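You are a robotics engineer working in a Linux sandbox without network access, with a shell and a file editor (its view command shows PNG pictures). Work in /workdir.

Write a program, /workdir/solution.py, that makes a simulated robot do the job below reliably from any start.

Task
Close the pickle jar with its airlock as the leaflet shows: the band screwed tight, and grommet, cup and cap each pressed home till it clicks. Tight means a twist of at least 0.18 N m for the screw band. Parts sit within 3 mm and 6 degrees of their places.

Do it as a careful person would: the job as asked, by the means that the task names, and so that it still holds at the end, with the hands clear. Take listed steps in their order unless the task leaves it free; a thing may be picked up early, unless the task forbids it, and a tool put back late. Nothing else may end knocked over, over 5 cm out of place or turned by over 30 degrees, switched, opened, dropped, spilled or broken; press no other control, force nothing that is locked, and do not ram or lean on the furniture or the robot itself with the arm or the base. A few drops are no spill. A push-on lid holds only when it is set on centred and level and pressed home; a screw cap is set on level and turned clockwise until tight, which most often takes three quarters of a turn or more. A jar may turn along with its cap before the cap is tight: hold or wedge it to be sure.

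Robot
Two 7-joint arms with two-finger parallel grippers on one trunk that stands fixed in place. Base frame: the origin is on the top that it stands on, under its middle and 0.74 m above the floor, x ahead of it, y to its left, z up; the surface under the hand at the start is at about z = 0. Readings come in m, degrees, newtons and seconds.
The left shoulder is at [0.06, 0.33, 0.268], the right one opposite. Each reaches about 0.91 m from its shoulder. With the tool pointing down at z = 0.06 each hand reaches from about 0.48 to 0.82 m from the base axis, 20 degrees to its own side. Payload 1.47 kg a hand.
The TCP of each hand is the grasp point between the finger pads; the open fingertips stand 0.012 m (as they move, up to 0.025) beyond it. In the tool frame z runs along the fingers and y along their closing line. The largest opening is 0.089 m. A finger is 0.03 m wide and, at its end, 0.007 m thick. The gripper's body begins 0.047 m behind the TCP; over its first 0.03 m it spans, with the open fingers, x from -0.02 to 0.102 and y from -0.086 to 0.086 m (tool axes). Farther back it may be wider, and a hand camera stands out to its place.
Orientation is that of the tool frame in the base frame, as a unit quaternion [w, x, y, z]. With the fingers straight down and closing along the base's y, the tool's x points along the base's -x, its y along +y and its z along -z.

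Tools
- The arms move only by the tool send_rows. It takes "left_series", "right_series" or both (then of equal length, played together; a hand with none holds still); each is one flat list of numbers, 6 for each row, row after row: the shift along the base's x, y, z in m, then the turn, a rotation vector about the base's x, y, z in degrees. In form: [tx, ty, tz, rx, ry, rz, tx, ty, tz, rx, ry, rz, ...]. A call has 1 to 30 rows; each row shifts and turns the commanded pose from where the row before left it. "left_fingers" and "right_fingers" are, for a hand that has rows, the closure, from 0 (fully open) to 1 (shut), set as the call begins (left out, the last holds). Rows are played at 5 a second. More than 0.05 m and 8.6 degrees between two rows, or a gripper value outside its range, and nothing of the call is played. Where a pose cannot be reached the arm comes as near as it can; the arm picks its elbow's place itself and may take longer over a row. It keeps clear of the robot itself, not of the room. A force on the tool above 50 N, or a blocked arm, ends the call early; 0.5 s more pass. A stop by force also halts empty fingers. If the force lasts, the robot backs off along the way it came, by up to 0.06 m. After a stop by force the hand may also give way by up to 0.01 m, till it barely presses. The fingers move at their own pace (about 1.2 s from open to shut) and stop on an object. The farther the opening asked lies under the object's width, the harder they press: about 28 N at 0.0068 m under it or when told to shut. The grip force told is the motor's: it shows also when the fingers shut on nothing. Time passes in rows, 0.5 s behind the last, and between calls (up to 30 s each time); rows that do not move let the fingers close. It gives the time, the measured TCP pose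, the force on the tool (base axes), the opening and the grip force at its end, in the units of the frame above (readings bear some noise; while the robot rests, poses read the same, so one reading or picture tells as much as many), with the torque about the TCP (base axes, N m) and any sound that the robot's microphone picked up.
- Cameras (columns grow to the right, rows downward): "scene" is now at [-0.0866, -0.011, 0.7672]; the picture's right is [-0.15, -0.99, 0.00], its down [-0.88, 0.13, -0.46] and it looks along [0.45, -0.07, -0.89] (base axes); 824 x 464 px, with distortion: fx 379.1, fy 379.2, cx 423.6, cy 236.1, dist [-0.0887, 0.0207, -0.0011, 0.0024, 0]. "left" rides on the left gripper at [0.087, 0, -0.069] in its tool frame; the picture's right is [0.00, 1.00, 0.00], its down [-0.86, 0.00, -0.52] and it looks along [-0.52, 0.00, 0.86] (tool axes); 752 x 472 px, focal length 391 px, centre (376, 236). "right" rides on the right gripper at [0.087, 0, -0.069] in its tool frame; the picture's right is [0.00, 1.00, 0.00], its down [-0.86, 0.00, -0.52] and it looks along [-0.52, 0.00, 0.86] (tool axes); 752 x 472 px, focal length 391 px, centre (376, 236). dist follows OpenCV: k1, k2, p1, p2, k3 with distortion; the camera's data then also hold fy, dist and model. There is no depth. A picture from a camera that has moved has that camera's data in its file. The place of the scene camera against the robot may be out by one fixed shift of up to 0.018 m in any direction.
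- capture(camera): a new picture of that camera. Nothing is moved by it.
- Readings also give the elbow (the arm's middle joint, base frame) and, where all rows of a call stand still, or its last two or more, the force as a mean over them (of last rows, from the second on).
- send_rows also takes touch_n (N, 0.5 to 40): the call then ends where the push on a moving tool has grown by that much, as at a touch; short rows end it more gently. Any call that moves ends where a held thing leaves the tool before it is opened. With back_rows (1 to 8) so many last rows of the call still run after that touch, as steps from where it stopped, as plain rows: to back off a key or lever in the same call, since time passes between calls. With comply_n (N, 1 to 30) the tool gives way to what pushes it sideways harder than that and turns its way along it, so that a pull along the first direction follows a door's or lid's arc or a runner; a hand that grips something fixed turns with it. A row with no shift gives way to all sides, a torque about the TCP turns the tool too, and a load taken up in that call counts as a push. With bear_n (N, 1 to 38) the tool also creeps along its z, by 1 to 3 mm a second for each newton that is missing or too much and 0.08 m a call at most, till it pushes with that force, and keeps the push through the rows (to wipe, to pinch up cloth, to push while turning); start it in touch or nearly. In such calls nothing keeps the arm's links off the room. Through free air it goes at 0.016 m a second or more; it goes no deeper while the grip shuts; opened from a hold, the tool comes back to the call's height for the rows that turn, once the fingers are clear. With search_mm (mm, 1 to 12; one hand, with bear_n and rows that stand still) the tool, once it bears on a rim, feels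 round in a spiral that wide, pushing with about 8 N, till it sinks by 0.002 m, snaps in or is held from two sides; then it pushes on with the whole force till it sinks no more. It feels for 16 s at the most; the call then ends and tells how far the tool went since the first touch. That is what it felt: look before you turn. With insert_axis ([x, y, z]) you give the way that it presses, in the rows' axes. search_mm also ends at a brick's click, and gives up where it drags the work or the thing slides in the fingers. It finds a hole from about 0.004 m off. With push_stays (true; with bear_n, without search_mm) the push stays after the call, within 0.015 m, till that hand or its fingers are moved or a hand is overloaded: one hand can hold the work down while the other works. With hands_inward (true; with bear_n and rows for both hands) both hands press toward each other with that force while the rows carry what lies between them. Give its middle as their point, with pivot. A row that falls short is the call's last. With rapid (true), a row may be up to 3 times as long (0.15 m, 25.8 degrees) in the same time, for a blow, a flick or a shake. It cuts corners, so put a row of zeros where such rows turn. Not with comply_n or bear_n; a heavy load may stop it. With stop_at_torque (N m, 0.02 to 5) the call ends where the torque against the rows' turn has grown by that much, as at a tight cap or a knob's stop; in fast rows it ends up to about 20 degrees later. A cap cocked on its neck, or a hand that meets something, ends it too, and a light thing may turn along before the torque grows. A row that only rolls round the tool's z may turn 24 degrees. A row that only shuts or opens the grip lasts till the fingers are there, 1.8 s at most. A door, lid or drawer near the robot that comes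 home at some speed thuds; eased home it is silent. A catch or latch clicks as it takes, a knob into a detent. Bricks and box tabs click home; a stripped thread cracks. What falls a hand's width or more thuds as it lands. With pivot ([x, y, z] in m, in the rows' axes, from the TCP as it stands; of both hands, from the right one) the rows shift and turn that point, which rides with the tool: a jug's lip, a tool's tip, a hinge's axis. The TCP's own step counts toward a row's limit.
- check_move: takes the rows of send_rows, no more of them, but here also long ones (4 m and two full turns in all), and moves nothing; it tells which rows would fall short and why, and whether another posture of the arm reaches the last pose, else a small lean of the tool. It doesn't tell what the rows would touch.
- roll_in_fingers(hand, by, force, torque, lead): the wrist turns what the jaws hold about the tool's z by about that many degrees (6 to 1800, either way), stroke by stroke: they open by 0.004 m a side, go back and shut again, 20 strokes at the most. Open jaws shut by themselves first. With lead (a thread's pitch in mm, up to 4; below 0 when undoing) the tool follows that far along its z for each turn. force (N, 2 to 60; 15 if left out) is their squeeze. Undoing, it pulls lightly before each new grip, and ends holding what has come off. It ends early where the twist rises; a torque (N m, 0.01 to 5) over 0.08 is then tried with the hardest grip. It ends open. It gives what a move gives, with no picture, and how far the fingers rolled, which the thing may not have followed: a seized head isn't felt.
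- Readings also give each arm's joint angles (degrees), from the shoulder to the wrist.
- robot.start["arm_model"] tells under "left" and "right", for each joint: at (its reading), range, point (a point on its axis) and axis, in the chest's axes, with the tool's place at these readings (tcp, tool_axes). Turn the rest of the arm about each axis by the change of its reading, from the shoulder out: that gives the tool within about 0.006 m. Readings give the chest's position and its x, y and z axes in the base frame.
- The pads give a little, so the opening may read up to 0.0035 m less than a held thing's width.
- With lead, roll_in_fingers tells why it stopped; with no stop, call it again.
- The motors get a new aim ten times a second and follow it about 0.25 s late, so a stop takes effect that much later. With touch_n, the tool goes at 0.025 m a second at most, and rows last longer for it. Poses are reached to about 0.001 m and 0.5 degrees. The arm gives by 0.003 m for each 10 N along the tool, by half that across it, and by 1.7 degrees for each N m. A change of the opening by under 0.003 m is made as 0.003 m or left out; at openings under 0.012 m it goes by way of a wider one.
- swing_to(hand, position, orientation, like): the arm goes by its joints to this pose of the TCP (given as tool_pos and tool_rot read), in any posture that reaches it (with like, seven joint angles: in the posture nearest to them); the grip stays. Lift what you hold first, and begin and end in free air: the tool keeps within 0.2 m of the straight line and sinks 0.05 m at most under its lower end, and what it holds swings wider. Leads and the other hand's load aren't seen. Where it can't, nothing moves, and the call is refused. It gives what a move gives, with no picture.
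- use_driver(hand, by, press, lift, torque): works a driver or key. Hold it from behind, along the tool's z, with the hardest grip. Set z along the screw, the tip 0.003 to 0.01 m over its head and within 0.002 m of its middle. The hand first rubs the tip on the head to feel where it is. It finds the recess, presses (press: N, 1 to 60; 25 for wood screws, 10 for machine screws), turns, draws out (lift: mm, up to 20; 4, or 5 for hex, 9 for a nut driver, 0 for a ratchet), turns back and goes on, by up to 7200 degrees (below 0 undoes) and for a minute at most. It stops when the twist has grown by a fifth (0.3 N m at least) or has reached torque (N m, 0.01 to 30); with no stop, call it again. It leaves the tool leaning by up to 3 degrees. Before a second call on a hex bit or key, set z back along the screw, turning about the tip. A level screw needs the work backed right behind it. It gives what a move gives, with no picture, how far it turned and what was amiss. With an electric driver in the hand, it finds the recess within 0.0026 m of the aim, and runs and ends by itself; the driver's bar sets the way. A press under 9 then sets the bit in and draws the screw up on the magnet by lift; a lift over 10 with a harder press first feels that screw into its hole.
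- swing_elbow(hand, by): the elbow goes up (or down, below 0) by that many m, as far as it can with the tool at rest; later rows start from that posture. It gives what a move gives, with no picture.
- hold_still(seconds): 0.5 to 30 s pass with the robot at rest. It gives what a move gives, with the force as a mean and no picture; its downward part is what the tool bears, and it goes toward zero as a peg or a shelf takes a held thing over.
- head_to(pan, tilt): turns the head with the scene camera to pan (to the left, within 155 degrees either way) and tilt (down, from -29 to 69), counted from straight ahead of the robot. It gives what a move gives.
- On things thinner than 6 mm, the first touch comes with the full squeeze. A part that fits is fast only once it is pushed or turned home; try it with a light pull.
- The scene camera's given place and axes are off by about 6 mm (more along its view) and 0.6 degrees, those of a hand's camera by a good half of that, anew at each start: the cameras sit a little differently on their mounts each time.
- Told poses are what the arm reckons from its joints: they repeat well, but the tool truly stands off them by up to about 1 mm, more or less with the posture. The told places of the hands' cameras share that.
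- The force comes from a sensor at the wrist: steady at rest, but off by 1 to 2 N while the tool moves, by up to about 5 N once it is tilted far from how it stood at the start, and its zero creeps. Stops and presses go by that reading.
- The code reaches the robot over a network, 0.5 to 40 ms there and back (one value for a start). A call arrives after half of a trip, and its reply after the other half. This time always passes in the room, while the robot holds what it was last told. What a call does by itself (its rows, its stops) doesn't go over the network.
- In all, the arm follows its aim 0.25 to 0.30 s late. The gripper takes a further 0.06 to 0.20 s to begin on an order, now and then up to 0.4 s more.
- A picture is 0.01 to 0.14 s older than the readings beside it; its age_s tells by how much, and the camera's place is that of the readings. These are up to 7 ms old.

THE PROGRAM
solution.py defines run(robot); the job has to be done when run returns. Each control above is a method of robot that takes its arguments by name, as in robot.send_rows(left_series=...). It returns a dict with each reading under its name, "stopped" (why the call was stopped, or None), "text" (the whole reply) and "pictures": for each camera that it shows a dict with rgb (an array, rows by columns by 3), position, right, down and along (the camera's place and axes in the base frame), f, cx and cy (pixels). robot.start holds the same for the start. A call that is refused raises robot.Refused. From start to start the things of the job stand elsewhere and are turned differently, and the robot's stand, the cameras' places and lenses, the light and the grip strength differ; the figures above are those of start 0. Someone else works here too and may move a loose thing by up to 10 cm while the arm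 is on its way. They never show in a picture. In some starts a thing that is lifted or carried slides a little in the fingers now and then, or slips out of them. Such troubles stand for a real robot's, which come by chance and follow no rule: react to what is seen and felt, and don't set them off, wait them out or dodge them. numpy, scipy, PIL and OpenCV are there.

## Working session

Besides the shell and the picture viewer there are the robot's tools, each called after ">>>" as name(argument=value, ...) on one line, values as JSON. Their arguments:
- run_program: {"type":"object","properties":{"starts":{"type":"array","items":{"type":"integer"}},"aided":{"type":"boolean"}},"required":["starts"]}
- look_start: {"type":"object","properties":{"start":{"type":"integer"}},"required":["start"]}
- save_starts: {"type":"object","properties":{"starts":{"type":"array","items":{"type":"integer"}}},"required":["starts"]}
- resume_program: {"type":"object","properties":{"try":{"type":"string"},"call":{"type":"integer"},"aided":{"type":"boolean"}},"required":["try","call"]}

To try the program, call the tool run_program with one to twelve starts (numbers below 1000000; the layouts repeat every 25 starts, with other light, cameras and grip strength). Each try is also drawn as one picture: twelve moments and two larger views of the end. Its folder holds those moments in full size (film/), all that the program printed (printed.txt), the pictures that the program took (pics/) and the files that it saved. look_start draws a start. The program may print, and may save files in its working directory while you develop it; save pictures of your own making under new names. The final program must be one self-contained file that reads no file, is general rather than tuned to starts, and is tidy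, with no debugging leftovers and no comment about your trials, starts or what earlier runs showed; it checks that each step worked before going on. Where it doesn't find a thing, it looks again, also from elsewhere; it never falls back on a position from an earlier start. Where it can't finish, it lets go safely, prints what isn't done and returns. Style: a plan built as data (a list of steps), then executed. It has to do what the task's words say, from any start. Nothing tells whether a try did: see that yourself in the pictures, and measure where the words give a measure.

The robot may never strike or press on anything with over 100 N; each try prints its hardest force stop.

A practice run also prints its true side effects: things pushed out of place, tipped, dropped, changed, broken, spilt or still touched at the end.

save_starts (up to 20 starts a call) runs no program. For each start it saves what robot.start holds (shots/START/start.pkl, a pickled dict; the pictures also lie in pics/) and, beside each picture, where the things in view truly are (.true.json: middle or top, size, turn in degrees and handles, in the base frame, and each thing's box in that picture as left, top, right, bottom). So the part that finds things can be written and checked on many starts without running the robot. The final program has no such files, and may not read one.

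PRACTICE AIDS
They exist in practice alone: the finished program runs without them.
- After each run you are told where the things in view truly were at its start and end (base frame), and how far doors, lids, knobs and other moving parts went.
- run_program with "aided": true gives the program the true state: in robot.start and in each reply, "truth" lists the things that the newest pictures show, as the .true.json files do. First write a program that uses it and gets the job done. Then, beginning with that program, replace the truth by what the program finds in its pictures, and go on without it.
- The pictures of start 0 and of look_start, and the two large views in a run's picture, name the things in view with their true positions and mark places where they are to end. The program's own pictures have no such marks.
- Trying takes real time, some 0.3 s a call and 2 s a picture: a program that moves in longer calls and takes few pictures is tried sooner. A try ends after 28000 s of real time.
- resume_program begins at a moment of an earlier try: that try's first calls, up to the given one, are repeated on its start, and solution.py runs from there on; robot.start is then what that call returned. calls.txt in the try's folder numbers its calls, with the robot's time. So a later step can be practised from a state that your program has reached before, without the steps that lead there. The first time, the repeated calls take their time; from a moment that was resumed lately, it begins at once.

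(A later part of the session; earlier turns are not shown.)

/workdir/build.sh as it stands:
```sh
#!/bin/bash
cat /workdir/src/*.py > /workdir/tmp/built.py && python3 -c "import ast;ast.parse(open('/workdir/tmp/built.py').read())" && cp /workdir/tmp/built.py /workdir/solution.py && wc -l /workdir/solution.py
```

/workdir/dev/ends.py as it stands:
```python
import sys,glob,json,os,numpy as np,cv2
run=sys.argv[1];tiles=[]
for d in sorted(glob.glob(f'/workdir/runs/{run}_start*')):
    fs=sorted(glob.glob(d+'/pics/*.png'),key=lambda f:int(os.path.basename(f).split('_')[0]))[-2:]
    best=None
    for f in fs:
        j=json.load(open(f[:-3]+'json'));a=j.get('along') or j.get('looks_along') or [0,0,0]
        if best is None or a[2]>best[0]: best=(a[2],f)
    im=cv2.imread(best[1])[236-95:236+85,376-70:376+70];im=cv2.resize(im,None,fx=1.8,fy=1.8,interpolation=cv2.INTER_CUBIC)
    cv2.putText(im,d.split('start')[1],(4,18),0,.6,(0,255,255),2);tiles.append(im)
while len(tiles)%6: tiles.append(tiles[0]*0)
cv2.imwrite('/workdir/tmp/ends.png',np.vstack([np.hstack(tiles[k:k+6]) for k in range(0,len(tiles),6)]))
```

>>> run_program(starts=[5012,5013,5014,5015,5016,5017,5018,5019,5020,5021,5022,5023])

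```text
start 5012: the program ran to its end; ended at 761 s after 423 calls; force stops 0; side effects: none; picture: runs/054_start5012/film.png
truly, at the start (base frame, m): pickle jar middle [0.316, -0.155, 0.07], turned -6.0 degrees; pickle guard middle [0.279, -0.047, 0.018], turned -79.0 degrees; rubber seal middle [0.187, -0.008, 0.012], turned 60.0 degrees; airlock lid middle [0.232, 0.145, 0.019], turned -90.0 degrees; screw band middle [0.232, 0.227, 0.019], turned -90.0 degrees; rubber grommet middle [0.285, -0.3, 0.009], turned -92.0 degrees; airlock cup middle [0.346, -0.314, 0.019], turned 19.0 degrees; airlock leaflet middle [0.519, -0.225, 0.133], turned -93.0 degrees; airlock board middle [0.232, -0.405, 0.012], turned -90.0 degrees; lid board middle [0.232, 0.105, 0.005], turned -90.0 degrees
truly, at the end (base frame, m): pickle jar middle [0.317, -0.155, 0.07], turned -6.0 degrees; airlock lid middle [0.317, -0.155, 0.148], turned -127.0 degrees; screw band middle [0.317, -0.155, 0.139], turned 46.0 degrees; airlock cup middle [0.317, -0.155, 0.18], turned -140.0 degrees; vented cap middle [0.317, -0.155, 0.211], turned 93.0 degrees
The band is tight at 0.51 N m.
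The jar is closed with its airlock.

start 5013: the program ran to its end; ended at 690 s after 389 calls; force stops 0; side effects: none; picture: runs/054_start5013/film.png
truly, at the start (base frame, m): pickle jar middle [0.304, -0.152, 0.07], turned -168.0 degrees; pickle guard middle [0.245, 0.017, 0.021], turned -90.0 degrees; rubber seal middle [0.245, 0.092, 0.014], turned -90.0 degrees; airlock lid middle [0.246, 0.172, 0.019], turned -90.0 degrees; screw band middle [0.246, 0.254, 0.019], turned -90.0 degrees; rubber grommet middle [0.322, -0.373, 0.009], turned -59.0 degrees; airlock cup middle [0.307, -0.317, 0.019], turned -13.0 degrees; airlock leaflet middle [0.538, -0.099, 0.133], turned -89.0 degrees; airlock board middle [0.232, -0.405, 0.012], turned -90.0 degrees; lid board middle [0.246, 0.132, 0.005], turned -90.0 degrees
truly, at the end (base frame, m): pickle jar middle [0.305, -0.152, 0.07], turned -168.0 degrees; rubber seal middle [0.305, -0.151, 0.139], turned -109.0 degrees; airlock lid middle [0.305, -0.151, 0.148], turned -137.0 degrees; screw band middle [0.305, -0.152, 0.139], turned 51.0 degrees; airlock cup middle [0.305, -0.151, 0.18], turned 129.0 degrees; vented cap middle [0.305, -0.151, 0.211], turned 49.0 degrees
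The band is tight at 0.48 N m.
The jar is closed with its airlock.

start 5014: the program ran to its end; ended at 788 s after 461 calls; force stops 0; side effects: none; picture: runs/054_start5014/film.png
truly, at the start (base frame, m): pickle jar middle [0.238, -0.165, 0.07], turned 89.0 degrees; pickle guard middle [0.146, -0.04, 0.017], turned 147.0 degrees; rubber seal middle [0.194, 0.077, 0.014], turned -88.0 degrees; airlock lid middle [0.192, 0.157, 0.019], turned -88.0 degrees; screw band middle [0.189, 0.239, 0.019], turned -88.0 degrees; rubber grommet middle [0.3, -0.312, 0.01], turned -49.0 degrees; airlock cup middle [0.267, -0.336, 0.019], turned -22.0 degrees; airlock leaflet middle [0.473, -0.061, 0.133], turned -105.0 degrees; airlock board middle [0.182, -0.405, 0.012], turned -90.0 degrees; filter jug middle [0.854, -0.01, 0.235], turned 0.0 degrees; lid board middle [0.193, 0.117, 0.005], turned -88.0 degrees
truly, at the end (base frame, m): pickle jar middle [0.239, -0.165, 0.07], turned 88.0 degrees; rubber seal middle [0.238, -0.165, 0.139], turned -120.0 degrees; airlock lid middle [0.238, -0.165, 0.148], turned -108.0 degrees; screw band middle [0.239, -0.165, 0.139], turned 50.0 degrees; airlock cup middle [0.238, -0.165, 0.18], turned -101.0 degrees; vented cap middle [0.238, -0.165, 0.211], turned 8.0 degrees
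truly, parts that move: vacuum jar lid turns from 0 (shut) to 100 (open) degrees: 0 at the start, 0 to 0 on the way, 0 at the end
Setback while trying to set the band on: the fingers met something beside the band
The band is tight at 0.38 N m.
The jar is closed with its airlock.

start 5015: the program ran to its end; ended at 823 s after 471 calls; force stops 0; side effects: none; picture: runs/054_start5015/film.png
truly, at the start (base frame, m): pickle jar middle [0.193, 0.102, 0.07], turned -88.0 degrees; pickle guard middle [0.217, 0.213, 0.021], turned 111.0 degrees; rubber seal middle [0.182, 0.315, 0.014], turned -90.0 degrees; airlock lid middle [0.182, 0.395, 0.019], turned -90.0 degrees; floating bell middle [0.235, -0.174, 0.01], turned -93.0 degrees; rubber grommet middle [0.255, -0.092, 0.009], turned -69.0 degrees; airlock cup middle [0.27, -0.136, 0.019], turned 86.0 degrees; vented cap middle [0.251, -0.283, 0.007], turned 132.0 degrees; airlock leaflet middle [0.511, 0.095, 0.133], turned -73.0 degrees; airlock board middle [0.174, -0.142, 0.012], turned -91.0 degrees
truly, at the end (base frame, m): pickle jar middle [0.193, 0.102, 0.07], turned -88.0 degrees; airlock lid middle [0.193, 0.102, 0.148], turned -176.0 degrees; floating bell middle [0.195, 0.101, 0.194], turned -29.0 degrees; screw band middle [0.193, 0.102, 0.139], turned -129.0 degrees; rubber grommet middle [0.193, 0.102, 0.158], turned -64.0 degrees; airlock cup middle [0.193, 0.102, 0.18], turned -65.0 degrees; vented cap middle [0.193, 0.102, 0.211], turned 135.0 degrees
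truly, parts that move: vacuum jar lid turns from 0 (shut) to 100 (open) degrees: 0 at the start, 0 to 0 on the way, 0 at the end
Setback while trying to set the seal on: the seal has slipped out of the fingers
Setback while trying to set the band on: the band has slipped out of the fingers
The band is tight at 0.39 N m.
The jar is closed with its airlock.

start 5016: the program ran to its end; ended at 775 s after 454 calls; force stops 0; side effects: none; picture: runs/054_start5016/film.png
truly, at the start (base frame, m): pickle jar middle [0.155, -0.003, 0.07], turned 117.0 degrees; pickle guard middle [0.197, 0.132, 0.021], turned -76.0 degrees; rubber seal middle [0.221, 0.224, 0.014], turned -85.0 degrees; airlock lid middle [0.214, 0.304, 0.019], turned -85.0 degrees; floating bell middle [0.182, -0.29, 0.026], turned -90.0 degrees; screw band middle [0.207, 0.386, 0.019], turned -85.0 degrees; rubber grommet middle [0.268, -0.163, 0.009], turned -22.0 degrees; airlock cup middle [0.202, -0.131, 0.029], turned -69.0 degrees; vented cap middle [0.182, -0.365, 0.017], turned -90.0 degrees; airlock leaflet middle [0.489, -0.016, 0.133], turned -109.0 degrees; airlock board middle [0.182, -0.255, 0.012], turned -90.0 degrees
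truly, at the end (base frame, m): pickle jar middle [0.155, -0.003, 0.07], turned 117.0 degrees; airlock lid middle [0.155, -0.004, 0.148], turned -87.0 degrees; floating bell middle [0.156, -0.002, 0.194], turned -81.0 degrees; screw band middle [0.155, -0.003, 0.139], turned -125.0 degrees; rubber grommet middle [0.155, -0.004, 0.158], turned -39.0 degrees; airlock cup middle [0.155, -0.004, 0.18], turned 11.0 degrees; vented cap middle [0.155, -0.004, 0.211], turned -20.0 degrees
The band is tight at 0.38 N m.
The jar is closed with its airlock.

start 5017: the program ran to its end; ended at 661 s after 390 calls; force stops 0; side effects: none; picture: runs/054_start5017/film.png
truly, at the start (base frame, m): pickle jar middle [0.302, -0.162, 0.07], turned -91.0 degrees; pickle guard middle [0.283, -0.054, 0.017], turned 73.0 degrees; rubber seal middle [0.232, 0.065, 0.014], turned -90.0 degrees; airlock lid middle [0.232, 0.145, 0.019], turned -90.0 degrees; floating bell middle [0.232, -0.44, 0.026], turned -90.0 degrees; screw band middle [0.232, 0.227, 0.019], turned -90.0 degrees; rubber grommet middle [0.286, -0.405, 0.009], turned 13.0 degrees; airlock cup middle [0.27, -0.275, 0.029], turned -137.0 degrees; vented cap middle [0.297, -0.549, 0.007], turned -165.0 degrees; airlock leaflet middle [0.558, -0.164, 0.133], turned -102.0 degrees; lid board middle [0.232, 0.105, 0.005], turned -90.0 degrees
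truly, at the end (base frame, m): pickle jar middle [0.303, -0.162, 0.07], turned -91.0 degrees; rubber seal middle [0.303, -0.162, 0.139], turned -119.0 degrees; airlock lid middle [0.303, -0.162, 0.148], turned -125.0 degrees; screw band middle [0.303, -0.162, 0.139], turned 44.0 degrees; airlock cup middle [0.303, -0.162, 0.18], turned 43.0 degrees; vented cap middle [0.303, -0.162, 0.211], turned -76.0 degrees
The band is tight at 0.47 N m.
The jar is closed with its airlock.

start 5018: the program ran to its end; ended at 772 s after 424 calls; force stops 0; side effects: none; picture: runs/054_start5018/film.png
truly, at the start (base frame, m): pickle jar middle [0.243, -0.153, 0.07], turned -81.0 degrees; pickle guard middle [0.227, -0.047, 0.021], turned 15.0 degrees; rubber seal middle [0.248, 0.064, 0.014], turned -89.0 degrees; airlock lid middle [0.247, 0.144, 0.019], turned -89.0 degrees; floating bell middle [0.17, -0.338, 0.01], turned -85.0 degrees; screw band middle [0.246, 0.226, 0.019], turned -89.0 degrees; rubber grommet middle [0.226, -0.341, 0.019], turned 101.0 degrees; airlock cup middle [0.312, -0.339, 0.019], turned -174.0 degrees; vented cap middle [0.24, -0.56, 0.017], turned 139.0 degrees; airlock leaflet middle [0.516, -0.035, 0.133], turned -92.0 degrees; lid board middle [0.247, 0.104, 0.005], turned -89.0 degrees
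truly, at the end (base frame, m): pickle jar middle [0.243, -0.154, 0.07], turned -78.0 degrees; pickle guard middle [0.243, -0.154, 0.127], turned -3.0 degrees; airlock lid middle [0.242, -0.154, 0.148], turned -109.0 degrees; screw band middle [0.243, -0.154, 0.139], turned 63.0 degrees; rubber grommet middle [0.242, -0.154, 0.158], turned 121.0 degrees; airlock cup middle [0.242, -0.154, 0.18], turned -68.0 degrees; vented cap middle [0.242, -0.154, 0.211], turned -138.0 degrees
The band is tight at 0.43 N m.
Setback while trying to set the grommet on: the left arm has no room for a straight move
The jar is closed with its airlock.

start 5019: the program ran to its end; ended at 667 s after 401 calls; force stops 0; side effects: none; picture: runs/054_start5019/film.png
truly, at the start (base frame, m): pickle jar middle [0.284, -0.137, 0.07], turned -76.0 degrees; pickle guard middle [0.15, -0.013, 0.021], turned -115.0 degrees; rubber seal middle [0.232, 0.007, 0.011], turned 140.0 degrees; airlock lid middle [0.182, 0.145, 0.019], turned -90.0 degrees; floating bell middle [0.182, -0.44, 0.026], turned -90.0 degrees; screw band middle [0.182, 0.227, 0.019], turned -90.0 degrees; rubber grommet middle [0.23, -0.28, 0.01], turned -24.0 degrees; airlock cup middle [0.26, -0.348, 0.019], turned 132.0 degrees; vented cap middle [0.25, -0.547, 0.007], turned -148.0 degrees; airlock leaflet middle [0.482, -0.214, 0.133], turned -90.0 degrees; lid board middle [0.182, 0.105, 0.005], turned -90.0 degrees; airlock board middle [0.182, -0.405, 0.012], turned -90.0 degrees
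truly, at the end (base frame, m): pickle jar middle [0.284, -0.137, 0.07], turned -76.0 degrees; airlock lid middle [0.285, -0.137, 0.148], turned -137.0 degrees; screw band middle [0.284, -0.137, 0.139], turned 22.0 degrees; airlock cup middle [0.285, -0.137, 0.18], turned 104.0 degrees; vented cap middle [0.285, -0.137, 0.211], turned -59.0 degrees
The band is tight at 0.39 N m.
The jar is closed with its airlock.

start 5020: the program ran to its end; ended at 667 s after 397 calls; force stops 0; side effects: none; picture: runs/054_start5020/film.png
truly, at the start (base frame, m): pickle jar middle [0.276, -0.212, 0.07], turned -98.0 degrees; pickle guard middle [0.207, -0.086, 0.021], turned -133.0 degrees; rubber seal middle [0.281, -0.042, 0.014], turned 180.0 degrees; airlock lid middle [0.239, 0.094, 0.019], turned -89.0 degrees; screw band middle [0.237, 0.176, 0.019], turned -89.0 degrees; rubber grommet middle [0.267, -0.338, 0.019], turned -91.0 degrees; airlock cup middle [0.316, -0.394, 0.019], turned 123.0 degrees; airlock leaflet middle [0.494, -0.102, 0.133], turned -91.0 degrees; airlock board middle [0.232, -0.455, 0.012], turned -90.0 degrees; lid board middle [0.24, 0.054, 0.005], turned -89.0 degrees
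truly, at the end (base frame, m): pickle jar middle [0.276, -0.212, 0.07], turned -98.0 degrees; airlock lid middle [0.277, -0.212, 0.148], turned -142.0 degrees; screw band middle [0.276, -0.212, 0.139], turned 47.0 degrees; rubber grommet middle [0.277, -0.212, 0.158], turned -44.0 degrees; airlock cup middle [0.277, -0.212, 0.18], turned -8.0 degrees; vented cap middle [0.277, -0.212, 0.211], turned -96.0 degrees
The band is tight at 0.43 N m.
Setback while trying to press the cup home: the cup did not click
The jar is closed with its airlock.

start 5021: the program ran to its end; ended at 712 s after 412 calls; force stops 0; side effects: none; picture: runs/054_start5021/film.png
truly, at the start (base frame, m): pickle jar middle [0.277, -0.112, 0.07], turned 85.0 degrees; pickle guard middle [0.251, -0.013, 0.018], turned 169.0 degrees; rubber seal middle [0.243, 0.115, 0.014], turned -90.0 degrees; airlock lid middle [0.243, 0.195, 0.019], turned -90.0 degrees; floating bell middle [0.167, -0.187, 0.01], turned 58.0 degrees; screw band middle [0.243, 0.277, 0.019], turned -90.0 degrees; rubber grommet middle [0.237, -0.281, 0.019], turned 113.0 degrees; airlock cup middle [0.284, -0.35, 0.019], turned 178.0 degrees; airlock leaflet middle [0.527, -0.094, 0.133], turned -98.0 degrees; airlock board middle [0.225, -0.352, 0.012], turned -90.0 degrees; lid board middle [0.243, 0.155, 0.005], turned -90.0 degrees
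truly, at the end (base frame, m): pickle jar middle [0.277, -0.112, 0.07], turned 85.0 degrees; pickle guard middle [0.277, -0.112, 0.127], turned -166.0 degrees; airlock lid middle [0.277, -0.112, 0.148], turned -126.0 degrees; screw band middle [0.277, -0.112, 0.139], turned 41.0 degrees; rubber grommet middle [0.277, -0.112, 0.158], turned 121.0 degrees; airlock cup middle [0.277, -0.112, 0.18], turned 42.0 degrees; vented cap middle [0.277, -0.112, 0.211], turned 118.0 degrees
The band is tight at 0.34 N m.
The jar is closed with its airlock.

start 5022: the program ran to its end; ended at 655 s after 391 calls; force stops 0; side effects: none; picture: runs/054_start5022/film.png
truly, at the start (base frame, m): pickle jar middle [0.333, -0.143, 0.07], turned 85.0 degrees; pickle guard middle [0.275, -0.034, 0.021], turned -65.0 degrees; rubber seal middle [0.253, 0.057, 0.014], turned -87.0 degrees; airlock lid middle [0.249, 0.136, 0.019], turned -87.0 degrees; screw band middle [0.244, 0.218, 0.019], turned -87.0 degrees; rubber grommet middle [0.314, -0.371, 0.009], turned 1.0 degrees; airlock cup middle [0.244, -0.267, 0.029], turned -46.0 degrees; airlock leaflet middle [0.554, -0.183, 0.133], turned -85.0 degrees; airlock board middle [0.238, -0.396, 0.012], turned -91.0 degrees; lid board middle [0.251, 0.097, 0.005], turned -87.0 degrees
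truly, at the end (base frame, m): pickle jar middle [0.333, -0.143, 0.07], turned 85.0 degrees; rubber seal middle [0.333, -0.143, 0.139], turned -111.0 degrees; airlock lid middle [0.333, -0.143, 0.148], turned -109.0 degrees; screw band middle [0.333, -0.143, 0.139], turned 44.0 degrees; airlock cup middle [0.333, -0.143, 0.18], turned 69.0 degrees; vented cap middle [0.333, -0.143, 0.211], turned -36.0 degrees
Setback while trying to set the guard on: the seat of the guard is not where it was
Setback while trying to set the guard on: the guard has slipped out of the fingers
The band is tight at 0.50 N m.
The jar is closed with its airlock.

start 5023: the program ran to its end; ended at 797 s after 462 calls; force stops 0; side effects: none; picture: runs/054_start5023/film.png
truly, at the start (base frame, m): pickle jar middle [0.287, -0.155, 0.07], turned -90.0 degrees; pickle guard middle [0.277, -0.062, 0.017], turned 90.0 degrees; rubber seal middle [0.186, 0.0, 0.011], turned 79.0 degrees; airlock lid middle [0.232, 0.145, 0.019], turned -90.0 degrees; floating bell middle [0.185, -0.234, 0.016], turned -76.0 degrees; screw band middle [0.232, 0.227, 0.019], turned -90.0 degrees; rubber grommet middle [0.336, -0.297, 0.009], turned 113.0 degrees; airlock cup middle [0.203, -0.317, 0.029], turned 141.0 degrees; vented cap middle [0.307, -0.564, 0.007], turned -130.0 degrees; airlock leaflet middle [0.558, -0.134, 0.133], turned -88.0 degrees; lid board middle [0.232, 0.105, 0.005], turned -90.0 degrees; airlock board middle [0.232, -0.405, 0.012], turned -90.0 degrees
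truly, at the end (base frame, m): pickle jar middle [0.286, -0.156, 0.07], turned -92.0 degrees; airlock lid middle [0.287, -0.155, 0.148], turned -121.0 degrees; floating bell middle [0.287, -0.156, 0.194], turned -77.0 degrees; screw band middle [0.286, -0.156, 0.139], turned 37.0 degrees; rubber grommet middle [0.287, -0.155, 0.158], turned 128.0 degrees; airlock cup middle [0.287, -0.155, 0.18], turned 43.0 degrees; vented cap middle [0.287, -0.155, 0.211], turned -55.0 degrees
The band is tight at 0.50 N m.
Setback while trying to set the cup on: the fingers met something beside the cup
The jar is closed with its airlock.
```

```bash
cd /workdir && python3 dev/ends.py 054
grep -n "" runs/054_start5020/calls.txt | sed -n 1,2p
```

```text
1:1 2.9 s swing_to
2:2 5.2 s swing_to
```

View /workdir/tmp/ends.png

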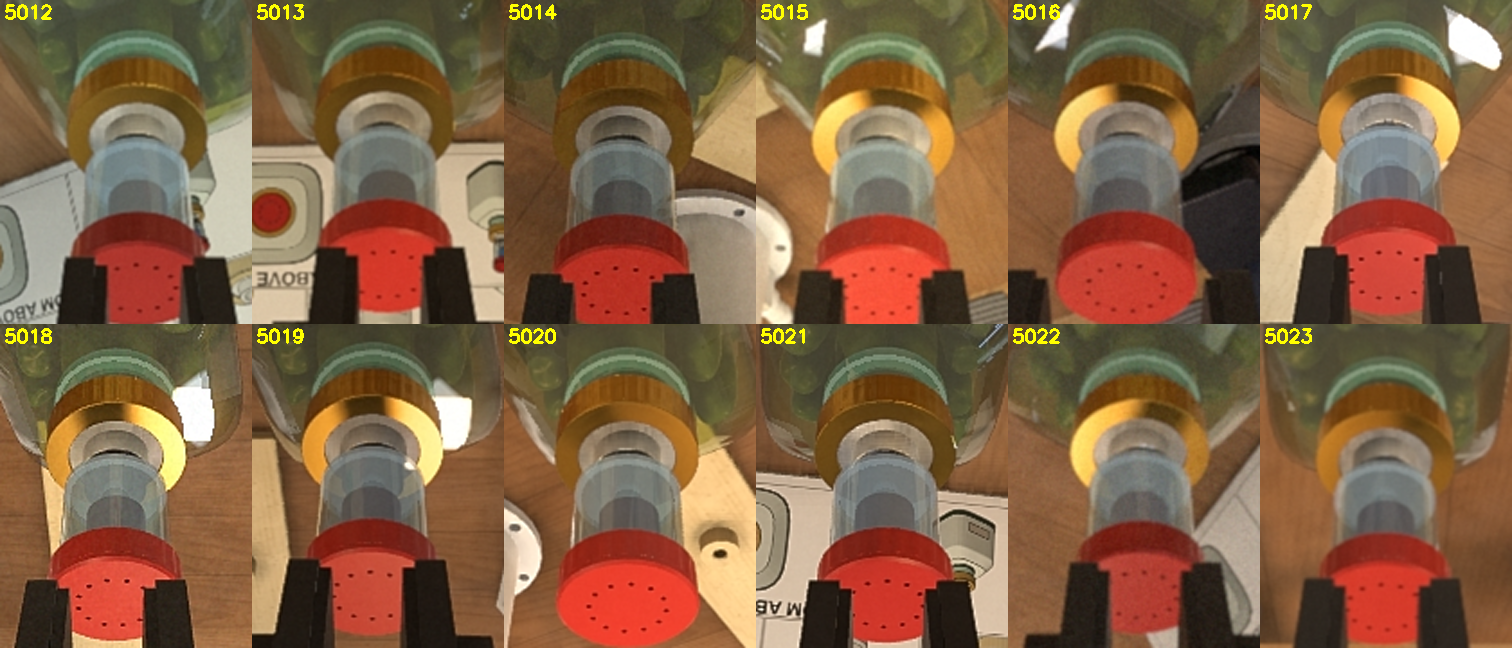

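```bash
cd /workdir && python3 - <<'E'
import glob,re,collections
D=collections.defaultdict(list)
for f in sorted(glob.glob('runs/03[5-9]_start*/log.txt')+glob.glob('runs/04[017]_start*/log.txt')):
    part=None;last=None;n=0
    for l in open(f):
        m=re.search(r'== (\w+) (\w+)',l)
        if m: part=m.group(2) if m.group(1)=='press' else None;last=None;n=0
        if part and 'rows {}' in l:
            F=eval(re.search(r'F (\[.*?\])',l).group(1));n+=1
            if 'snap' in l: D[part].append((round(max(F[2],last or 0)),n))
            last=F[2]
        if 'did not click' in l: print(f,l)
for k,v in D.items(): print(k,len(v),sorted(x[0] for x in v),collections.Counter(x[1] for x in v).most_common())
E
awk '{printf "%s:%s:%s ", $1,$2, substr($4,1,2)}' runs/054_start5020/calls.txt | tr ' ' '\n' | awk -F: '$1>=255 && $1<=335' | tr '\n' ' '
```

```text
grommet 57 [11, 12, 12, 12, 14, 16, 16, 16, 16, 16, 16, 17, 17, 17, 17, 17, 17, 18, 18, 18, 19, 20, 20, 20, 20, 21, 21, 21, 22, 22, 22, 23, 24, 24, 25, 26, 26, 26, 26, 26, 26, 26, 26, 27, 28, 28, 28, 29, 29, 29, 30, 30, 30, 30, 30, 31, 31] [(4, 17), (7, 14), (6, 11), (5, 11), (3, 4)]
cup 53 [17, 20, 20, 21, 21, 21, 21, 21, 21, 21, 21, 21, 21, 21, 21, 21, 21, 21, 22, 24, 25, 25, 25, 25, 25, 25, 25, 26, 26, 26, 26, 26, 26, 26, 26, 26, 26, 27, 28, 28, 29, 29, 30, 30, 30, 31, 32, 33, 33, 34, 34, 34, 36] [(6, 23), (5, 17), (8, 8), (7, 4), (4, 1)]
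cap 49 [14, 15, 15, 16, 16, 16, 16, 16, 16, 17, 17, 20, 20, 20, 21, 21, 21, 21, 21, 21, 24, 25, 25, 25, 26, 26, 26, 26, 26, 26, 26, 26, 26, 26, 26, 26, 26, 26, 26, 27, 27, 28, 29, 29, 29, 29, 30, 30, 31] [(6, 23), (4, 10), (5, 9), (7, 6), (3, 1)]
255:446.7:ca 256:448.4:se 257:454.1:se 258:455.2:se 259:456.6:se 260:457.7:se 261:459.1:se 262:459.1:ca 263:460.7:se 264:460.7:ca 265:462.3:se 266:463.9:sw 267:464.9:sw 268:466.4:se 269:466.4:ca 270:468.1:se 271:468.1:ca 272:469.6:se 273:473.4:se 274:474.7:se 275:475.9:se 276:477.0:se 277:478.1:se 278:479.3:se 279:480.9:se 280:482.0:se 281:483.5:se 282:484.5:sw 283:486.1:se 284:486.1:ca 285:487.8:se 286:487.8:ca 287:489.4:se 288:492.7:se 289:494.0:se 290:495.1:se 291:496.3:se 292:497.4:se 293:498.6:se 294:499.7:se 295:500.9:se 296:502.4:se 297:503.9:se 298:505.9:sw 299:508.0:sw 300:509.8:sw 301:509.8:ca 302:511.7:sw 303:511.7:ca 304:516.3:se 305:518.3:sw 306:522.0:se 307:522.0:ca 308:522.9:se 309:528.6:se 310:530.5:se 311:532.6:se 312:532.6:ca 313:534.9:se 314:537.4:sw 315:538.8:sw 316:539.8:sw 317:541.5:se 318:541.5:ca 319:543.9:se 320:543.9:ca 321:545.7:se 322:545.7:ca 323:547.4:se 324:550.9:se 325:551.9:se 326:552.6:se 327:554.1:se 328:554.1:ca 329:555.6:se 330:555.7:ca 331:557.7:sw 332:559.1:sw 333:559.1:ca 334:561.6:sw 335:561.6:ca 
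```

```bash
cd /workdir && cp solution.py tmp/final_v8.py && cat > solution.py <<'E'
def run(robot):
    s=robot.start
    print(s['stopped'],s.get('heard'),s['right_force'],s['right_tool_pos'],s['right_width'],s['left_force'])
E
```

```text
(no output)
```

>>> resume_program(try="054_start5020", call=279)

```text
start 5020: the program ran to its end; ended at 481 s after 0 calls; force stops 0; side effects: pj cup is still touched; picture: runs/055_start5020/film.png
truly, at the start (base frame, m): pickle jar middle [0.276, -0.212, 0.07], turned -98.0 degrees; pickle guard middle [0.207, -0.086, 0.021], turned -133.0 degrees; rubber seal middle [0.281, -0.042, 0.014], turned 180.0 degrees; airlock lid middle [0.239, 0.094, 0.019], turned -89.0 degrees; screw band middle [0.237, 0.176, 0.019], turned -89.0 degrees; rubber grommet middle [0.267, -0.338, 0.019], turned -91.0 degrees; airlock cup middle [0.316, -0.394, 0.019], turned 123.0 degrees; airlock leaflet middle [0.494, -0.102, 0.133], turned -91.0 degrees; airlock board middle [0.232, -0.455, 0.012], turned -90.0 degrees; lid board middle [0.24, 0.054, 0.005], turned -89.0 degrees
truly, at the end (base frame, m): pickle jar middle [0.276, -0.212, 0.07], turned -98.0 degrees; airlock lid middle [0.276, -0.212, 0.148], turned -142.0 degrees; floating bell middle [0.232, -0.49, 0.026], turned -90.0 degrees; screw band middle [0.276, -0.212, 0.139], turned 47.0 degrees; rubber grommet middle [0.276, -0.212, 0.158], turned -44.0 degrees; airlock cup middle [0.277, -0.211, 0.181], turned -8.0 degrees; vented cap middle [0.265, -0.616, 0.013], turned -176.0 degrees; airlock leaflet middle [0.494, -0.102, 0.133], turned -91.0 degrees; airlock board middle [0.232, -0.455, 0.012], turned -90.0 degrees; lid board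 middle [0.24, 0.054, 0.005], turned -89.0 degrees
None None [-6.1, -3.4, 26.2] [0.2769, -0.2121, 0.2403] 0.0196 [0.5, -0.1, -0.1]
```

```bash
cd /workdir && sed -n 272,282p runs/054_start5020/calls.txt; grep -h -A12 "== press cup" runs/047_start3000/log.txt | cut -c1-150
```

```text
272 469.6 s send_rows
273 473.4 s send_rows
274 474.7 s send_rows
275 475.9 s send_rows
276 477.0 s send_rows
277 478.1 s send_rows
278 479.3 s send_rows
279 480.9 s send_rows
280 482.0 s send_rows
281 483.5 s send_rows
282 484.5 s swing_to
[314|546] == press cup cpu 61
[322|555]  see cup True err [ 0.1  0.1 -1.2] tilt 0/0 off [ 0.3 -0.1 -0.2] sup 0.54 n 649 tower sup 0.53 n 896
[324|557]    rows {'touch_n': 3.5} p [243.9 -92.1 240.2] F [0.3, -0.1, 0.8] Mz 0.02 w 0.022   14 (left hand): the force on the tool changed by as much
[325|560]    rows {'touch_n': 3.5} p [244.1 -91.8 240.2] F [0.1, 0.2, 1.2] Mz 0.01 w 0.0223  w 5 (left hand): the force on the tool changed by as much
[325|562]  felt, left 5.5
[326|562]    rows {} p [244.2 -92.2 240.1] F [0.0, 0.4, 4.1] Mz 0.01 w 0.0223  
[327|563]    rows {} p [244.4 -92.1 240. ] F [-0.7, 0.8, 7.0] Mz 0.01 w 0.0223  
[328|564]    rows {} p [244.1 -92.2 239.9] F [-0.6, 1.6, 11.5] Mz 0.01 w 0.0223  
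[329|565]    rows {} p [244.  -92.5 239.8] F [-1.2, 3.5, 16.3] Mz 0.02 w 0.0223  
[330|566]    rows {} p [244.  -92.5 239.6] F [-1.9, 4.2, 21.0] Mz 0.01 w 0.0227  
[331|567]    rows {} p [245.1 -91.9 238.7] F [-0.5, 7.4, 24.0] Mz -0.02 w 0.0176 snap 
[332|569]    rows {} p [243.7 -91.9 240.9] F [0.0, 0.0, 1.0] Mz 0.01 w 0.022  stopped in row 5 (left hand): the held thing left the tool
[333|572] == mount bell cpu 62
```

>>> resume_program(try="054_start5020", call=280)

```text
start 5020: the program ran to its end; ended at 482 s after 0 calls; force stops 0; side effects: pj cup is still touched; picture: runs/056_start5020/film.png
truly, at the start (base frame, m): pickle jar middle [0.276, -0.212, 0.07], turned -98.0 degrees; pickle guard middle [0.207, -0.086, 0.021], turned -133.0 degrees; rubber seal middle [0.281, -0.042, 0.014], turned 180.0 degrees; airlock lid middle [0.239, 0.094, 0.019], turned -89.0 degrees; screw band middle [0.237, 0.176, 0.019], turned -89.0 degrees; rubber grommet middle [0.267, -0.338, 0.019], turned -91.0 degrees; airlock cup middle [0.316, -0.394, 0.019], turned 123.0 degrees; airlock leaflet middle [0.494, -0.102, 0.133], turned -91.0 degrees; airlock board middle [0.232, -0.455, 0.012], turned -90.0 degrees; lid board middle [0.24, 0.054, 0.005], turned -89.0 degrees
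truly, at the end (base frame, m): pickle jar middle [0.276, -0.212, 0.07], turned -98.0 degrees; airlock lid middle [0.276, -0.212, 0.148], turned -142.0 degrees; floating bell middle [0.232, -0.49, 0.026], turned -90.0 degrees; screw band middle [0.276, -0.212, 0.139], turned 47.0 degrees; rubber grommet middle [0.276, -0.212, 0.158], turned -44.0 degrees; airlock cup middle [0.277, -0.211, 0.182], turned -7.0 degrees; vented cap middle [0.265, -0.616, 0.013], turned -176.0 degrees; airlock leaflet middle [0.494, -0.102, 0.133], turned -91.0 degrees; airlock board middle [0.232, -0.455, 0.012], turned -90.0 degrees; lid board middle [0.24, 0.054, 0.005], turned -89.0 degrees
stopped in row 1 (right hand): the held thing left the tool; the commanded pose is now the measured one None [-1.4, 0.4, 3.5] [0.2771, -0.2121, 0.2404] 0.0216 [0.6, -0.1, 0.0]
```

```bash
cd /workdir && ./build.sh && cmp solution.py tmp/final_v8.py && echo same && grep -n -i -E "trial|start [0-9]|debug|truth|open\(|pickle\.|todo" solution.py
```

```text
2320 /workdir/solution.py
same
```

>>> run_program(starts=[5024,61237,73419,88102,140566,253381,317745,402918,566073,689410,751164,934827])

```text
start 5024: the program ran to its end; ended at 765 s after 452 calls; force stops 0; side effects: none; picture: runs/057_start5024/film.png
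truly, at the start (base frame, m): pickle jar middle [0.205, -0.217, 0.07], turned -94.0 degrees; pickle guard middle [0.197, -0.105, 0.021], turned 126.0 degrees; rubber seal middle [0.224, 0.017, 0.014], turned -85.0 degrees; airlock lid middle [0.216, 0.097, 0.019], turned -85.0 degrees; floating bell middle [0.234, -0.483, 0.016], turned 139.0 degrees; screw band middle [0.208, 0.179, 0.019], turned -85.0 degrees; rubber grommet middle [0.179, -0.37, 0.019], turned 159.0 degrees; airlock cup middle [0.263, -0.373, 0.019], turned -52.0 degrees; vented cap middle [0.248, -0.578, 0.007], turned 165.0 degrees; airlock leaflet middle [0.509, -0.267, 0.133], turned -75.0 degrees; lid board middle [0.22, 0.057, 0.005], turned -85.0 degrees
truly, at the end (base frame, m): pickle jar middle [0.205, -0.217, 0.07], turned -94.0 degrees; airlock lid middle [0.205, -0.218, 0.148], turned -117.0 degrees; screw band middle [0.205, -0.217, 0.139], turned 57.0 degrees; rubber grommet middle [0.205, -0.218, 0.158], turned -161.0 degrees; airlock cup middle [0.205, -0.218, 0.18], turned 40.0 degrees; vented cap middle [0.205, -0.218, 0.211], turned 162.0 degrees
The band is tight at 0.39 N m.
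The jar is closed with its airlock.

start 61237: the program ran to its end; ended at 706 s after 410 calls; force stops 0; side effects: none; picture: runs/057_start61237/film.png
truly, at the start (base frame, m): pickle jar middle [0.316, -0.155, 0.07], turned -6.0 degrees; pickle guard middle [0.279, -0.047, 0.018], turned -79.0 degrees; rubber seal middle [0.187, -0.008, 0.012], turned 60.0 degrees; airlock lid middle [0.232, 0.145, 0.019], turned -90.0 degrees; screw band middle [0.232, 0.227, 0.019], turned -90.0 degrees; rubber grommet middle [0.285, -0.3, 0.009], turned -92.0 degrees; airlock cup middle [0.346, -0.314, 0.019], turned 19.0 degrees; airlock leaflet middle [0.519, -0.225, 0.133], turned -93.0 degrees; airlock board middle [0.232, -0.405, 0.012], turned -90.0 degrees; lid board middle [0.232, 0.105, 0.005], turned -90.0 degrees
truly, at the end (base frame, m): pickle jar middle [0.316, -0.155, 0.07], turned -6.0 degrees; airlock lid middle [0.316, -0.155, 0.148], turned -133.0 degrees; screw band middle [0.316, -0.155, 0.139], turned 43.0 degrees; airlock cup middle [0.316, -0.155, 0.18], turned 46.0 degrees; vented cap middle [0.316, -0.155, 0.211], turned 94.0 degrees
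The band is tight at 0.36 N m.
The jar is closed with its airlock.

start 73419: the program ran to its end; ended at 648 s after 399 calls; force stops 0; side effects: none; picture: runs/057_start73419/film.png
truly, at the start (base frame, m): pickle jar middle [0.284, -0.137, 0.07], turned -76.0 degrees; pickle guard middle [0.15, -0.013, 0.021], turned -115.0 degrees; rubber seal middle [0.232, 0.007, 0.011], turned 140.0 degrees; airlock lid middle [0.182, 0.145, 0.019], turned -90.0 degrees; floating bell middle [0.182, -0.44, 0.026], turned -90.0 degrees; screw band middle [0.182, 0.227, 0.019], turned -90.0 degrees; rubber grommet middle [0.23, -0.28, 0.01], turned -24.0 degrees; airlock cup middle [0.26, -0.348, 0.019], turned 132.0 degrees; vented cap middle [0.25, -0.547, 0.007], turned -148.0 degrees; airlock leaflet middle [0.482, -0.214, 0.133], turned -90.0 degrees; water filter funnel middle [0.88, -0.01, 0.339], turned 0.0 degrees; filter jug middle [0.854, -0.01, 0.235], turned 0.0 degrees
truly, at the end (base frame, m): pickle jar middle [0.284, -0.137, 0.07], turned -76.0 degrees; airlock lid middle [0.284, -0.136, 0.148], turned -125.0 degrees; screw band middle [0.284, -0.137, 0.139], turned 63.0 degrees; airlock cup middle [0.284, -0.136, 0.18], turned 15.0 degrees; vented cap middle [0.284, -0.136, 0.211], turned -73.0 degrees
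truly, parts that move: vacuum jar lid turns from 0 (shut) to 100 (open) degrees: 0 at the start, 0 to 0 on the way, 0 at the end
The band is tight at 0.28 N m.
The jar is closed with its airlock.

start 88102: the program ran to its end; ended at 696 s after 399 calls; force stops 0; side effects: none; picture: runs/057_start88102/film.png
truly, at the start (base frame, m): pickle jar middle [0.227, -0.164, 0.07], turned -104.0 degrees; pickle guard middle [0.265, -0.041, 0.021], turned -19.0 degrees; rubber seal middle [0.232, 0.065, 0.014], turned -90.0 degrees; airlock lid middle [0.232, 0.145, 0.019], turned -90.0 degrees; screw band middle [0.232, 0.227, 0.019], turned -90.0 degrees; rubber grommet middle [0.263, -0.267, 0.019], turned 169.0 degrees; airlock cup middle [0.345, -0.246, 0.019], turned -129.0 degrees; vented cap middle [0.317, -0.517, 0.007], turned -167.0 degrees; airlock leaflet middle [0.529, -0.116, 0.133], turned -85.0 degrees; airlock board middle [0.232, -0.405, 0.012], turned -90.0 degrees; lid board middle [0.232, 0.105, 0.005], turned -90.0 degrees
truly, at the end (base frame, m): pickle jar middle [0.227, -0.164, 0.07], turned -104.0 degrees; pickle guard middle [0.227, -0.163, 0.127], turned -32.0 degrees; airlock lid middle [0.227, -0.164, 0.148], turned -105.0 degrees; screw band middle [0.227, -0.164, 0.139], turned 53.0 degrees; rubber grommet middle [0.227, -0.164, 0.158], turned -174.0 degrees; airlock cup middle [0.227, -0.164, 0.18], turned 36.0 degrees; vented cap middle [0.227, -0.164, 0.211], turned -76.0 degrees
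The band is tight at 0.62 N m.
The jar is closed with its airlock.

start 140566: the program ran to its end; ended at 704 s after 421 calls; force stops 0; side effects: none; picture: runs/057_start140566/film.png
truly, at the start (base frame, m): pickle jar middle [0.155, -0.003, 0.07], turned 117.0 degrees; pickle guard middle [0.197, 0.132, 0.021], turned -76.0 degrees; rubber seal middle [0.221, 0.224, 0.014], turned -85.0 degrees; airlock lid middle [0.214, 0.304, 0.019], turned -85.0 degrees; floating bell middle [0.182, -0.29, 0.026], turned -90.0 degrees; screw band middle [0.207, 0.386, 0.019], turned -85.0 degrees; rubber grommet middle [0.268, -0.163, 0.009], turned -22.0 degrees; airlock cup middle [0.202, -0.131, 0.029], turned -69.0 degrees; vented cap middle [0.182, -0.365, 0.017], turned -90.0 degrees; airlock leaflet middle [0.489, -0.016, 0.133], turned -109.0 degrees; filter jug middle [0.854, 0.14, 0.235], turned 0.0 degrees; airlock board middle [0.182, -0.255, 0.012], turned -90.0 degrees; vacuum storage jar middle [0.86, -0.174, 0.211], turned 0.0 degrees
truly, at the end (base frame, m): pickle jar middle [0.155, -0.003, 0.07], turned 117.0 degrees; airlock lid middle [0.155, -0.004, 0.148], turned -87.0 degrees; screw band middle [0.155, -0.003, 0.139], turned 25.0 degrees; airlock cup middle [0.155, -0.004, 0.18], turned 12.0 degrees; vented cap middle [0.155, -0.004, 0.211], turned -48.0 degrees
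The band is tight at 0.52 N m.
The jar is closed with its airlock.

start 253381: the program ran to its end; ended at 813 s after 442 calls; force stops 0; side effects: none; picture: runs/057_start253381/film.png
truly, at the start (base frame, m): pickle jar middle [0.286, -0.143, 0.07], turned 177.0 degrees; pickle guard middle [0.243, -0.04, 0.021], turned -108.0 degrees; rubber seal middle [0.246, 0.064, 0.014], turned -88.0 degrees; airlock lid middle [0.243, 0.144, 0.019], turned -88.0 degrees; floating bell middle [0.214, -0.22, 0.01], turned -7.0 degrees; screw band middle [0.241, 0.226, 0.019], turned -88.0 degrees; rubber grommet middle [0.345, -0.287, 0.009], turned -25.0 degrees; airlock cup middle [0.23, -0.309, 0.029], turned 138.0 degrees; airlock leaflet middle [0.533, -0.165, 0.133], turned -90.0 degrees; lid board middle [0.244, 0.104, 0.005], turned -88.0 degrees; airlock board middle [0.24, -0.401, 0.012], turned -89.0 degrees
truly, at the end (base frame, m): pickle jar middle [0.287, -0.143, 0.07], turned 177.0 degrees; airlock lid middle [0.287, -0.143, 0.148], turned -122.0 degrees; floating bell middle [0.287, -0.143, 0.194], turned 2.0 degrees; screw band middle [0.287, -0.143, 0.139], turned 52.0 degrees; rubber grommet middle [0.287, -0.143, 0.158], turned 1.0 degrees; airlock cup middle [0.287, -0.143, 0.18], turned 56.0 degrees; vented cap middle [0.287, -0.143, 0.211], turned 157.0 degrees
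The band is tight at 0.39 N m.
The jar is closed with its airlock.

start 317745: the program ran to its end; ended at 717 s after 419 calls; force stops 0; side effects: none; picture: runs/057_start317745/film.png
truly, at the start (base frame, m): pickle jar middle [0.276, -0.212, 0.07], turned -98.0 degrees; pickle guard middle [0.207, -0.086, 0.021], turned -133.0 degrees; rubber seal middle [0.281, -0.042, 0.014], turned 180.0 degrees; airlock lid middle [0.239, 0.094, 0.019], turned -89.0 degrees; floating bell middle [0.232, -0.49, 0.026], turned -90.0 degrees; screw band middle [0.237, 0.176, 0.019], turned -89.0 degrees; rubber grommet middle [0.267, -0.338, 0.019], turned -91.0 degrees; airlock cup middle [0.316, -0.394, 0.019], turned 123.0 degrees; vented cap middle [0.265, -0.616, 0.013], turned -176.0 degrees; airlock leaflet middle [0.494, -0.102, 0.133], turned -91.0 degrees; airlock board middle [0.232, -0.455, 0.012], turned -90.0 degrees; lid board middle [0.24, 0.054, 0.005], turned -89.0 degrees
truly, at the end (base frame, m): pickle jar middle [0.276, -0.212, 0.07], turned -100.0 degrees; airlock lid middle [0.277, -0.212, 0.148], turned -120.0 degrees; screw band middle [0.276, -0.212, 0.139], turned 46.0 degrees; airlock cup middle [0.277, -0.212, 0.18], turned -15.0 degrees; vented cap middle [0.277, -0.212, 0.211], turned 27.0 degrees
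The band is tight at 0.36 N m.
Setback while trying to set the cap on: the cap has slipped out of the fingers
The jar is closed with its airlock.

start 402918: the program ran to its end; ended at 758 s after 423 calls; force stops 0; side effects: none; picture: runs/057_start402918/film.png
truly, at the start (base frame, m): pickle jar middle [0.243, -0.153, 0.07], turned -81.0 degrees; pickle guard middle [0.227, -0.047, 0.021], turned 15.0 degrees; rubber seal middle [0.248, 0.064, 0.014], turned -89.0 degrees; airlock lid middle [0.247, 0.144, 0.019], turned -89.0 degrees; floating bell middle [0.17, -0.338, 0.01], turned -85.0 degrees; screw band middle [0.246, 0.226, 0.019], turned -89.0 degrees; rubber grommet middle [0.226, -0.341, 0.019], turned 101.0 degrees; airlock cup middle [0.312, -0.339, 0.019], turned -174.0 degrees; vented cap middle [0.24, -0.56, 0.017], turned 139.0 degrees; airlock leaflet middle [0.516, -0.035, 0.133], turned -92.0 degrees; lid board middle [0.247, 0.104, 0.005], turned -89.0 degrees; airlock board middle [0.232, -0.405, 0.012], turned -90.0 degrees
truly, at the end (base frame, m): pickle jar middle [0.243, -0.153, 0.07], turned -81.0 degrees; airlock lid middle [0.242, -0.153, 0.148], turned -107.0 degrees; floating bell middle [0.242, -0.155, 0.194], turned -63.0 degrees; screw band middle [0.243, -0.153, 0.139], turned 66.0 degrees; rubber grommet middle [0.242, -0.153, 0.158], turned -103.0 degrees; airlock cup middle [0.242, -0.153, 0.18], turned 20.0 degrees; vented cap middle [0.242, -0.153, 0.211], turned -138.0 degrees
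The band is tight at 0.35 N m.
The jar is closed with its airlock.

start 566073: the program ran to its end; ended at 710 s after 422 calls; force stops 0; side effects: none; picture: runs/057_start566073/film.png
truly, at the start (base frame, m): pickle jar middle [0.287, -0.155, 0.07], turned -90.0 degrees; pickle guard middle [0.277, -0.062, 0.017], turned 90.0 degrees; rubber seal middle [0.186, 0.0, 0.011], turned 79.0 degrees; airlock lid middle [0.232, 0.145, 0.019], turned -90.0 degrees; floating bell middle [0.185, -0.234, 0.016], turned -76.0 degrees; screw band middle [0.232, 0.227, 0.019], turned -90.0 degrees; rubber grommet middle [0.336, -0.297, 0.009], turned 113.0 degrees; airlock cup middle [0.203, -0.317, 0.029], turned 141.0 degrees; vented cap middle [0.307, -0.564, 0.007], turned -130.0 degrees; airlock leaflet middle [0.558, -0.134, 0.133], turned -88.0 degrees; airlock board middle [0.232, -0.405, 0.012], turned -90.0 degrees; lid board middle [0.232, 0.105, 0.005], turned -90.0 degrees
truly, at the end (base frame, m): pickle jar middle [0.287, -0.155, 0.07], turned -90.0 degrees; airlock lid middle [0.288, -0.155, 0.148], turned -120.0 degrees; floating bell middle [0.287, -0.155, 0.194], turned -80.0 degrees; screw band middle [0.287, -0.155, 0.139], turned 55.0 degrees; rubber grommet middle [0.288, -0.155, 0.158], turned 127.0 degrees; airlock cup middle [0.288, -0.155, 0.18], turned -29.0 degrees; vented cap middle [0.288, -0.155, 0.211], turned -39.0 degrees
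The band is tight at 0.34 N m.
The jar is closed with its airlock.

start 689410: the program ran to its end; ended at 656 s after 400 calls; force stops 0; side effects: none; picture: runs/057_start689410/film.png
truly, at the start (base frame, m): pickle jar middle [0.287, -0.199, 0.07], turned 97.0 degrees; pickle guard middle [0.182, -0.022, 0.021], turned -162.0 degrees; rubber seal middle [0.207, 0.047, 0.014], turned -82.0 degrees; airlock lid middle [0.196, 0.126, 0.019], turned -82.0 degrees; floating bell middle [0.182, -0.49, 0.026], turned -90.0 degrees; screw band middle [0.185, 0.207, 0.019], turned -82.0 degrees; rubber grommet middle [0.212, -0.338, 0.019], turned -45.0 degrees; airlock cup middle [0.286, -0.434, 0.019], turned 49.0 degrees; vented cap middle [0.264, -0.545, 0.007], turned -16.0 degrees; airlock leaflet middle [0.491, -0.28, 0.133], turned -91.0 degrees; lid board middle [0.202, 0.086, 0.005], turned -82.0 degrees
truly, at the end (base frame, m): pickle jar middle [0.287, -0.199, 0.07], turned 96.0 degrees; airlock lid middle [0.287, -0.198, 0.148], turned -136.0 degrees; screw band middle [0.287, -0.199, 0.139], turned 54.0 degrees; airlock cup middle [0.287, -0.198, 0.18], turned -54.0 degrees; vented cap middle [0.287, -0.198, 0.211], turned 51.0 degrees
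The band is tight at 0.35 N m.
The jar is closed with its airlock.

start 751164: the program ran to its end; ended at 751 s after 446 calls; force stops 0; side effects: none; picture: runs/057_start751164/film.png
truly, at the start (base frame, m): pickle jar middle [0.238, -0.165, 0.07], turned 89.0 degrees; pickle guard middle [0.146, -0.04, 0.017], turned 147.0 degrees; rubber seal middle [0.194, 0.077, 0.014], turned -88.0 degrees; airlock lid middle [0.192, 0.157, 0.019], turned -88.0 degrees; screw band middle [0.189, 0.239, 0.019], turned -88.0 degrees; rubber grommet middle [0.301, -0.312, 0.01], turned -42.0 degrees; airlock cup middle [0.281, -0.341, 0.019], turned -22.0 degrees; airlock leaflet middle [0.473, -0.061, 0.133], turned -105.0 degrees; airlock board middle [0.182, -0.405, 0.012], turned -90.0 degrees; lid board middle [0.193, 0.117, 0.005], turned -88.0 degrees
truly, at the end (base frame, m): pickle jar middle [0.239, -0.165, 0.07], turned 88.0 degrees; rubber seal middle [0.239, -0.165, 0.139], turned -103.0 degrees; airlock lid middle [0.239, -0.165, 0.148], turned -120.0 degrees; screw band middle [0.239, -0.165, 0.139], turned 41.0 degrees; airlock cup middle [0.239, -0.165, 0.18], turned -100.0 degrees; vented cap middle [0.239, -0.165, 0.211], turned 15.0 degrees
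truly, parts that move: vacuum jar lid turns from 0 (shut) to 100 (open) degrees: 0 at the start, 0 to 0 on the way, 0 at the end
The band is tight at 0.42 N m.
The jar is closed with its airlock.

start 934827: the program ran to its end; ended at 657 s after 395 calls; force stops 0; side effects: none; picture: runs/057_start934827/film.png
truly, at the start (base frame, m): pickle jar middle [0.227, -0.164, 0.07], turned -104.0 degrees; pickle guard middle [0.265, -0.041, 0.021], turned -19.0 degrees; rubber seal middle [0.232, 0.065, 0.014], turned -90.0 degrees; airlock lid middle [0.232, 0.145, 0.019], turned -90.0 degrees; screw band middle [0.232, 0.227, 0.019], turned -90.0 degrees; rubber grommet middle [0.263, -0.267, 0.019], turned 169.0 degrees; airlock cup middle [0.345, -0.246, 0.019], turned -129.0 degrees; vented cap middle [0.317, -0.517, 0.007], turned -167.0 degrees; airlock leaflet middle [0.529, -0.116, 0.133], turned -85.0 degrees; lid board middle [0.232, 0.105, 0.005], turned -90.0 degrees; airlock board middle [0.232, -0.405, 0.012], turned -90.0 degrees
truly, at the end (base frame, m): pickle jar middle [0.226, -0.163, 0.07], turned -104.0 degrees; pickle guard middle [0.226, -0.163, 0.127], turned -35.0 degrees; airlock lid middle [0.227, -0.163, 0.148], turned -119.0 degrees; screw band middle [0.226, -0.163, 0.139], turned 69.0 degrees; rubber grommet middle [0.227, -0.163, 0.158], turned -174.0 degrees; airlock cup middle [0.227, -0.163, 0.18], turned 97.0 degrees; vented cap middle [0.227, -0.163, 0.211], turned -76.0 degrees
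The band is tight at 0.47 N m.
The jar is closed with its airlock.
```

```bash
cd /workdir && python3 dev/ends.py 057
cmp solution.py runs/057_start5024/solution.py && echo "installed file is the tested one"; grep -h Setback runs/05[347]_start*/printed.txt; grep -l Setback runs/05[347]_start*/printed.txt | wc -l; grep -h -o "tight at [0-9.]*" runs/05[347]_start*/printed.txt | sort | sed -n '1p;$p'
```

```text
installed file is the tested one
Setback while trying to set the grommet on: the fingers missed the grommet
Setback while trying to set the band on: the fingers met something beside the band
Setback while trying to set the seal on: the seal has slipped out of the fingers
Setback while trying to set the band on: the band has slipped out of the fingers
Setback while trying to set the grommet on: the left arm has no room for a straight move
Setback while trying to press the cup home: the cup did not click
Setback while trying to set the guard on: the seat of the guard is not where it was
Setback while trying to set the guard on: the guard has slipped out of the fingers
Setback while trying to set the cup on: the fingers met something beside the cup
Setback while trying to set the cap on: the cap has slipped out of the fingers
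8
tight at 0.28
tight at 0.62
```

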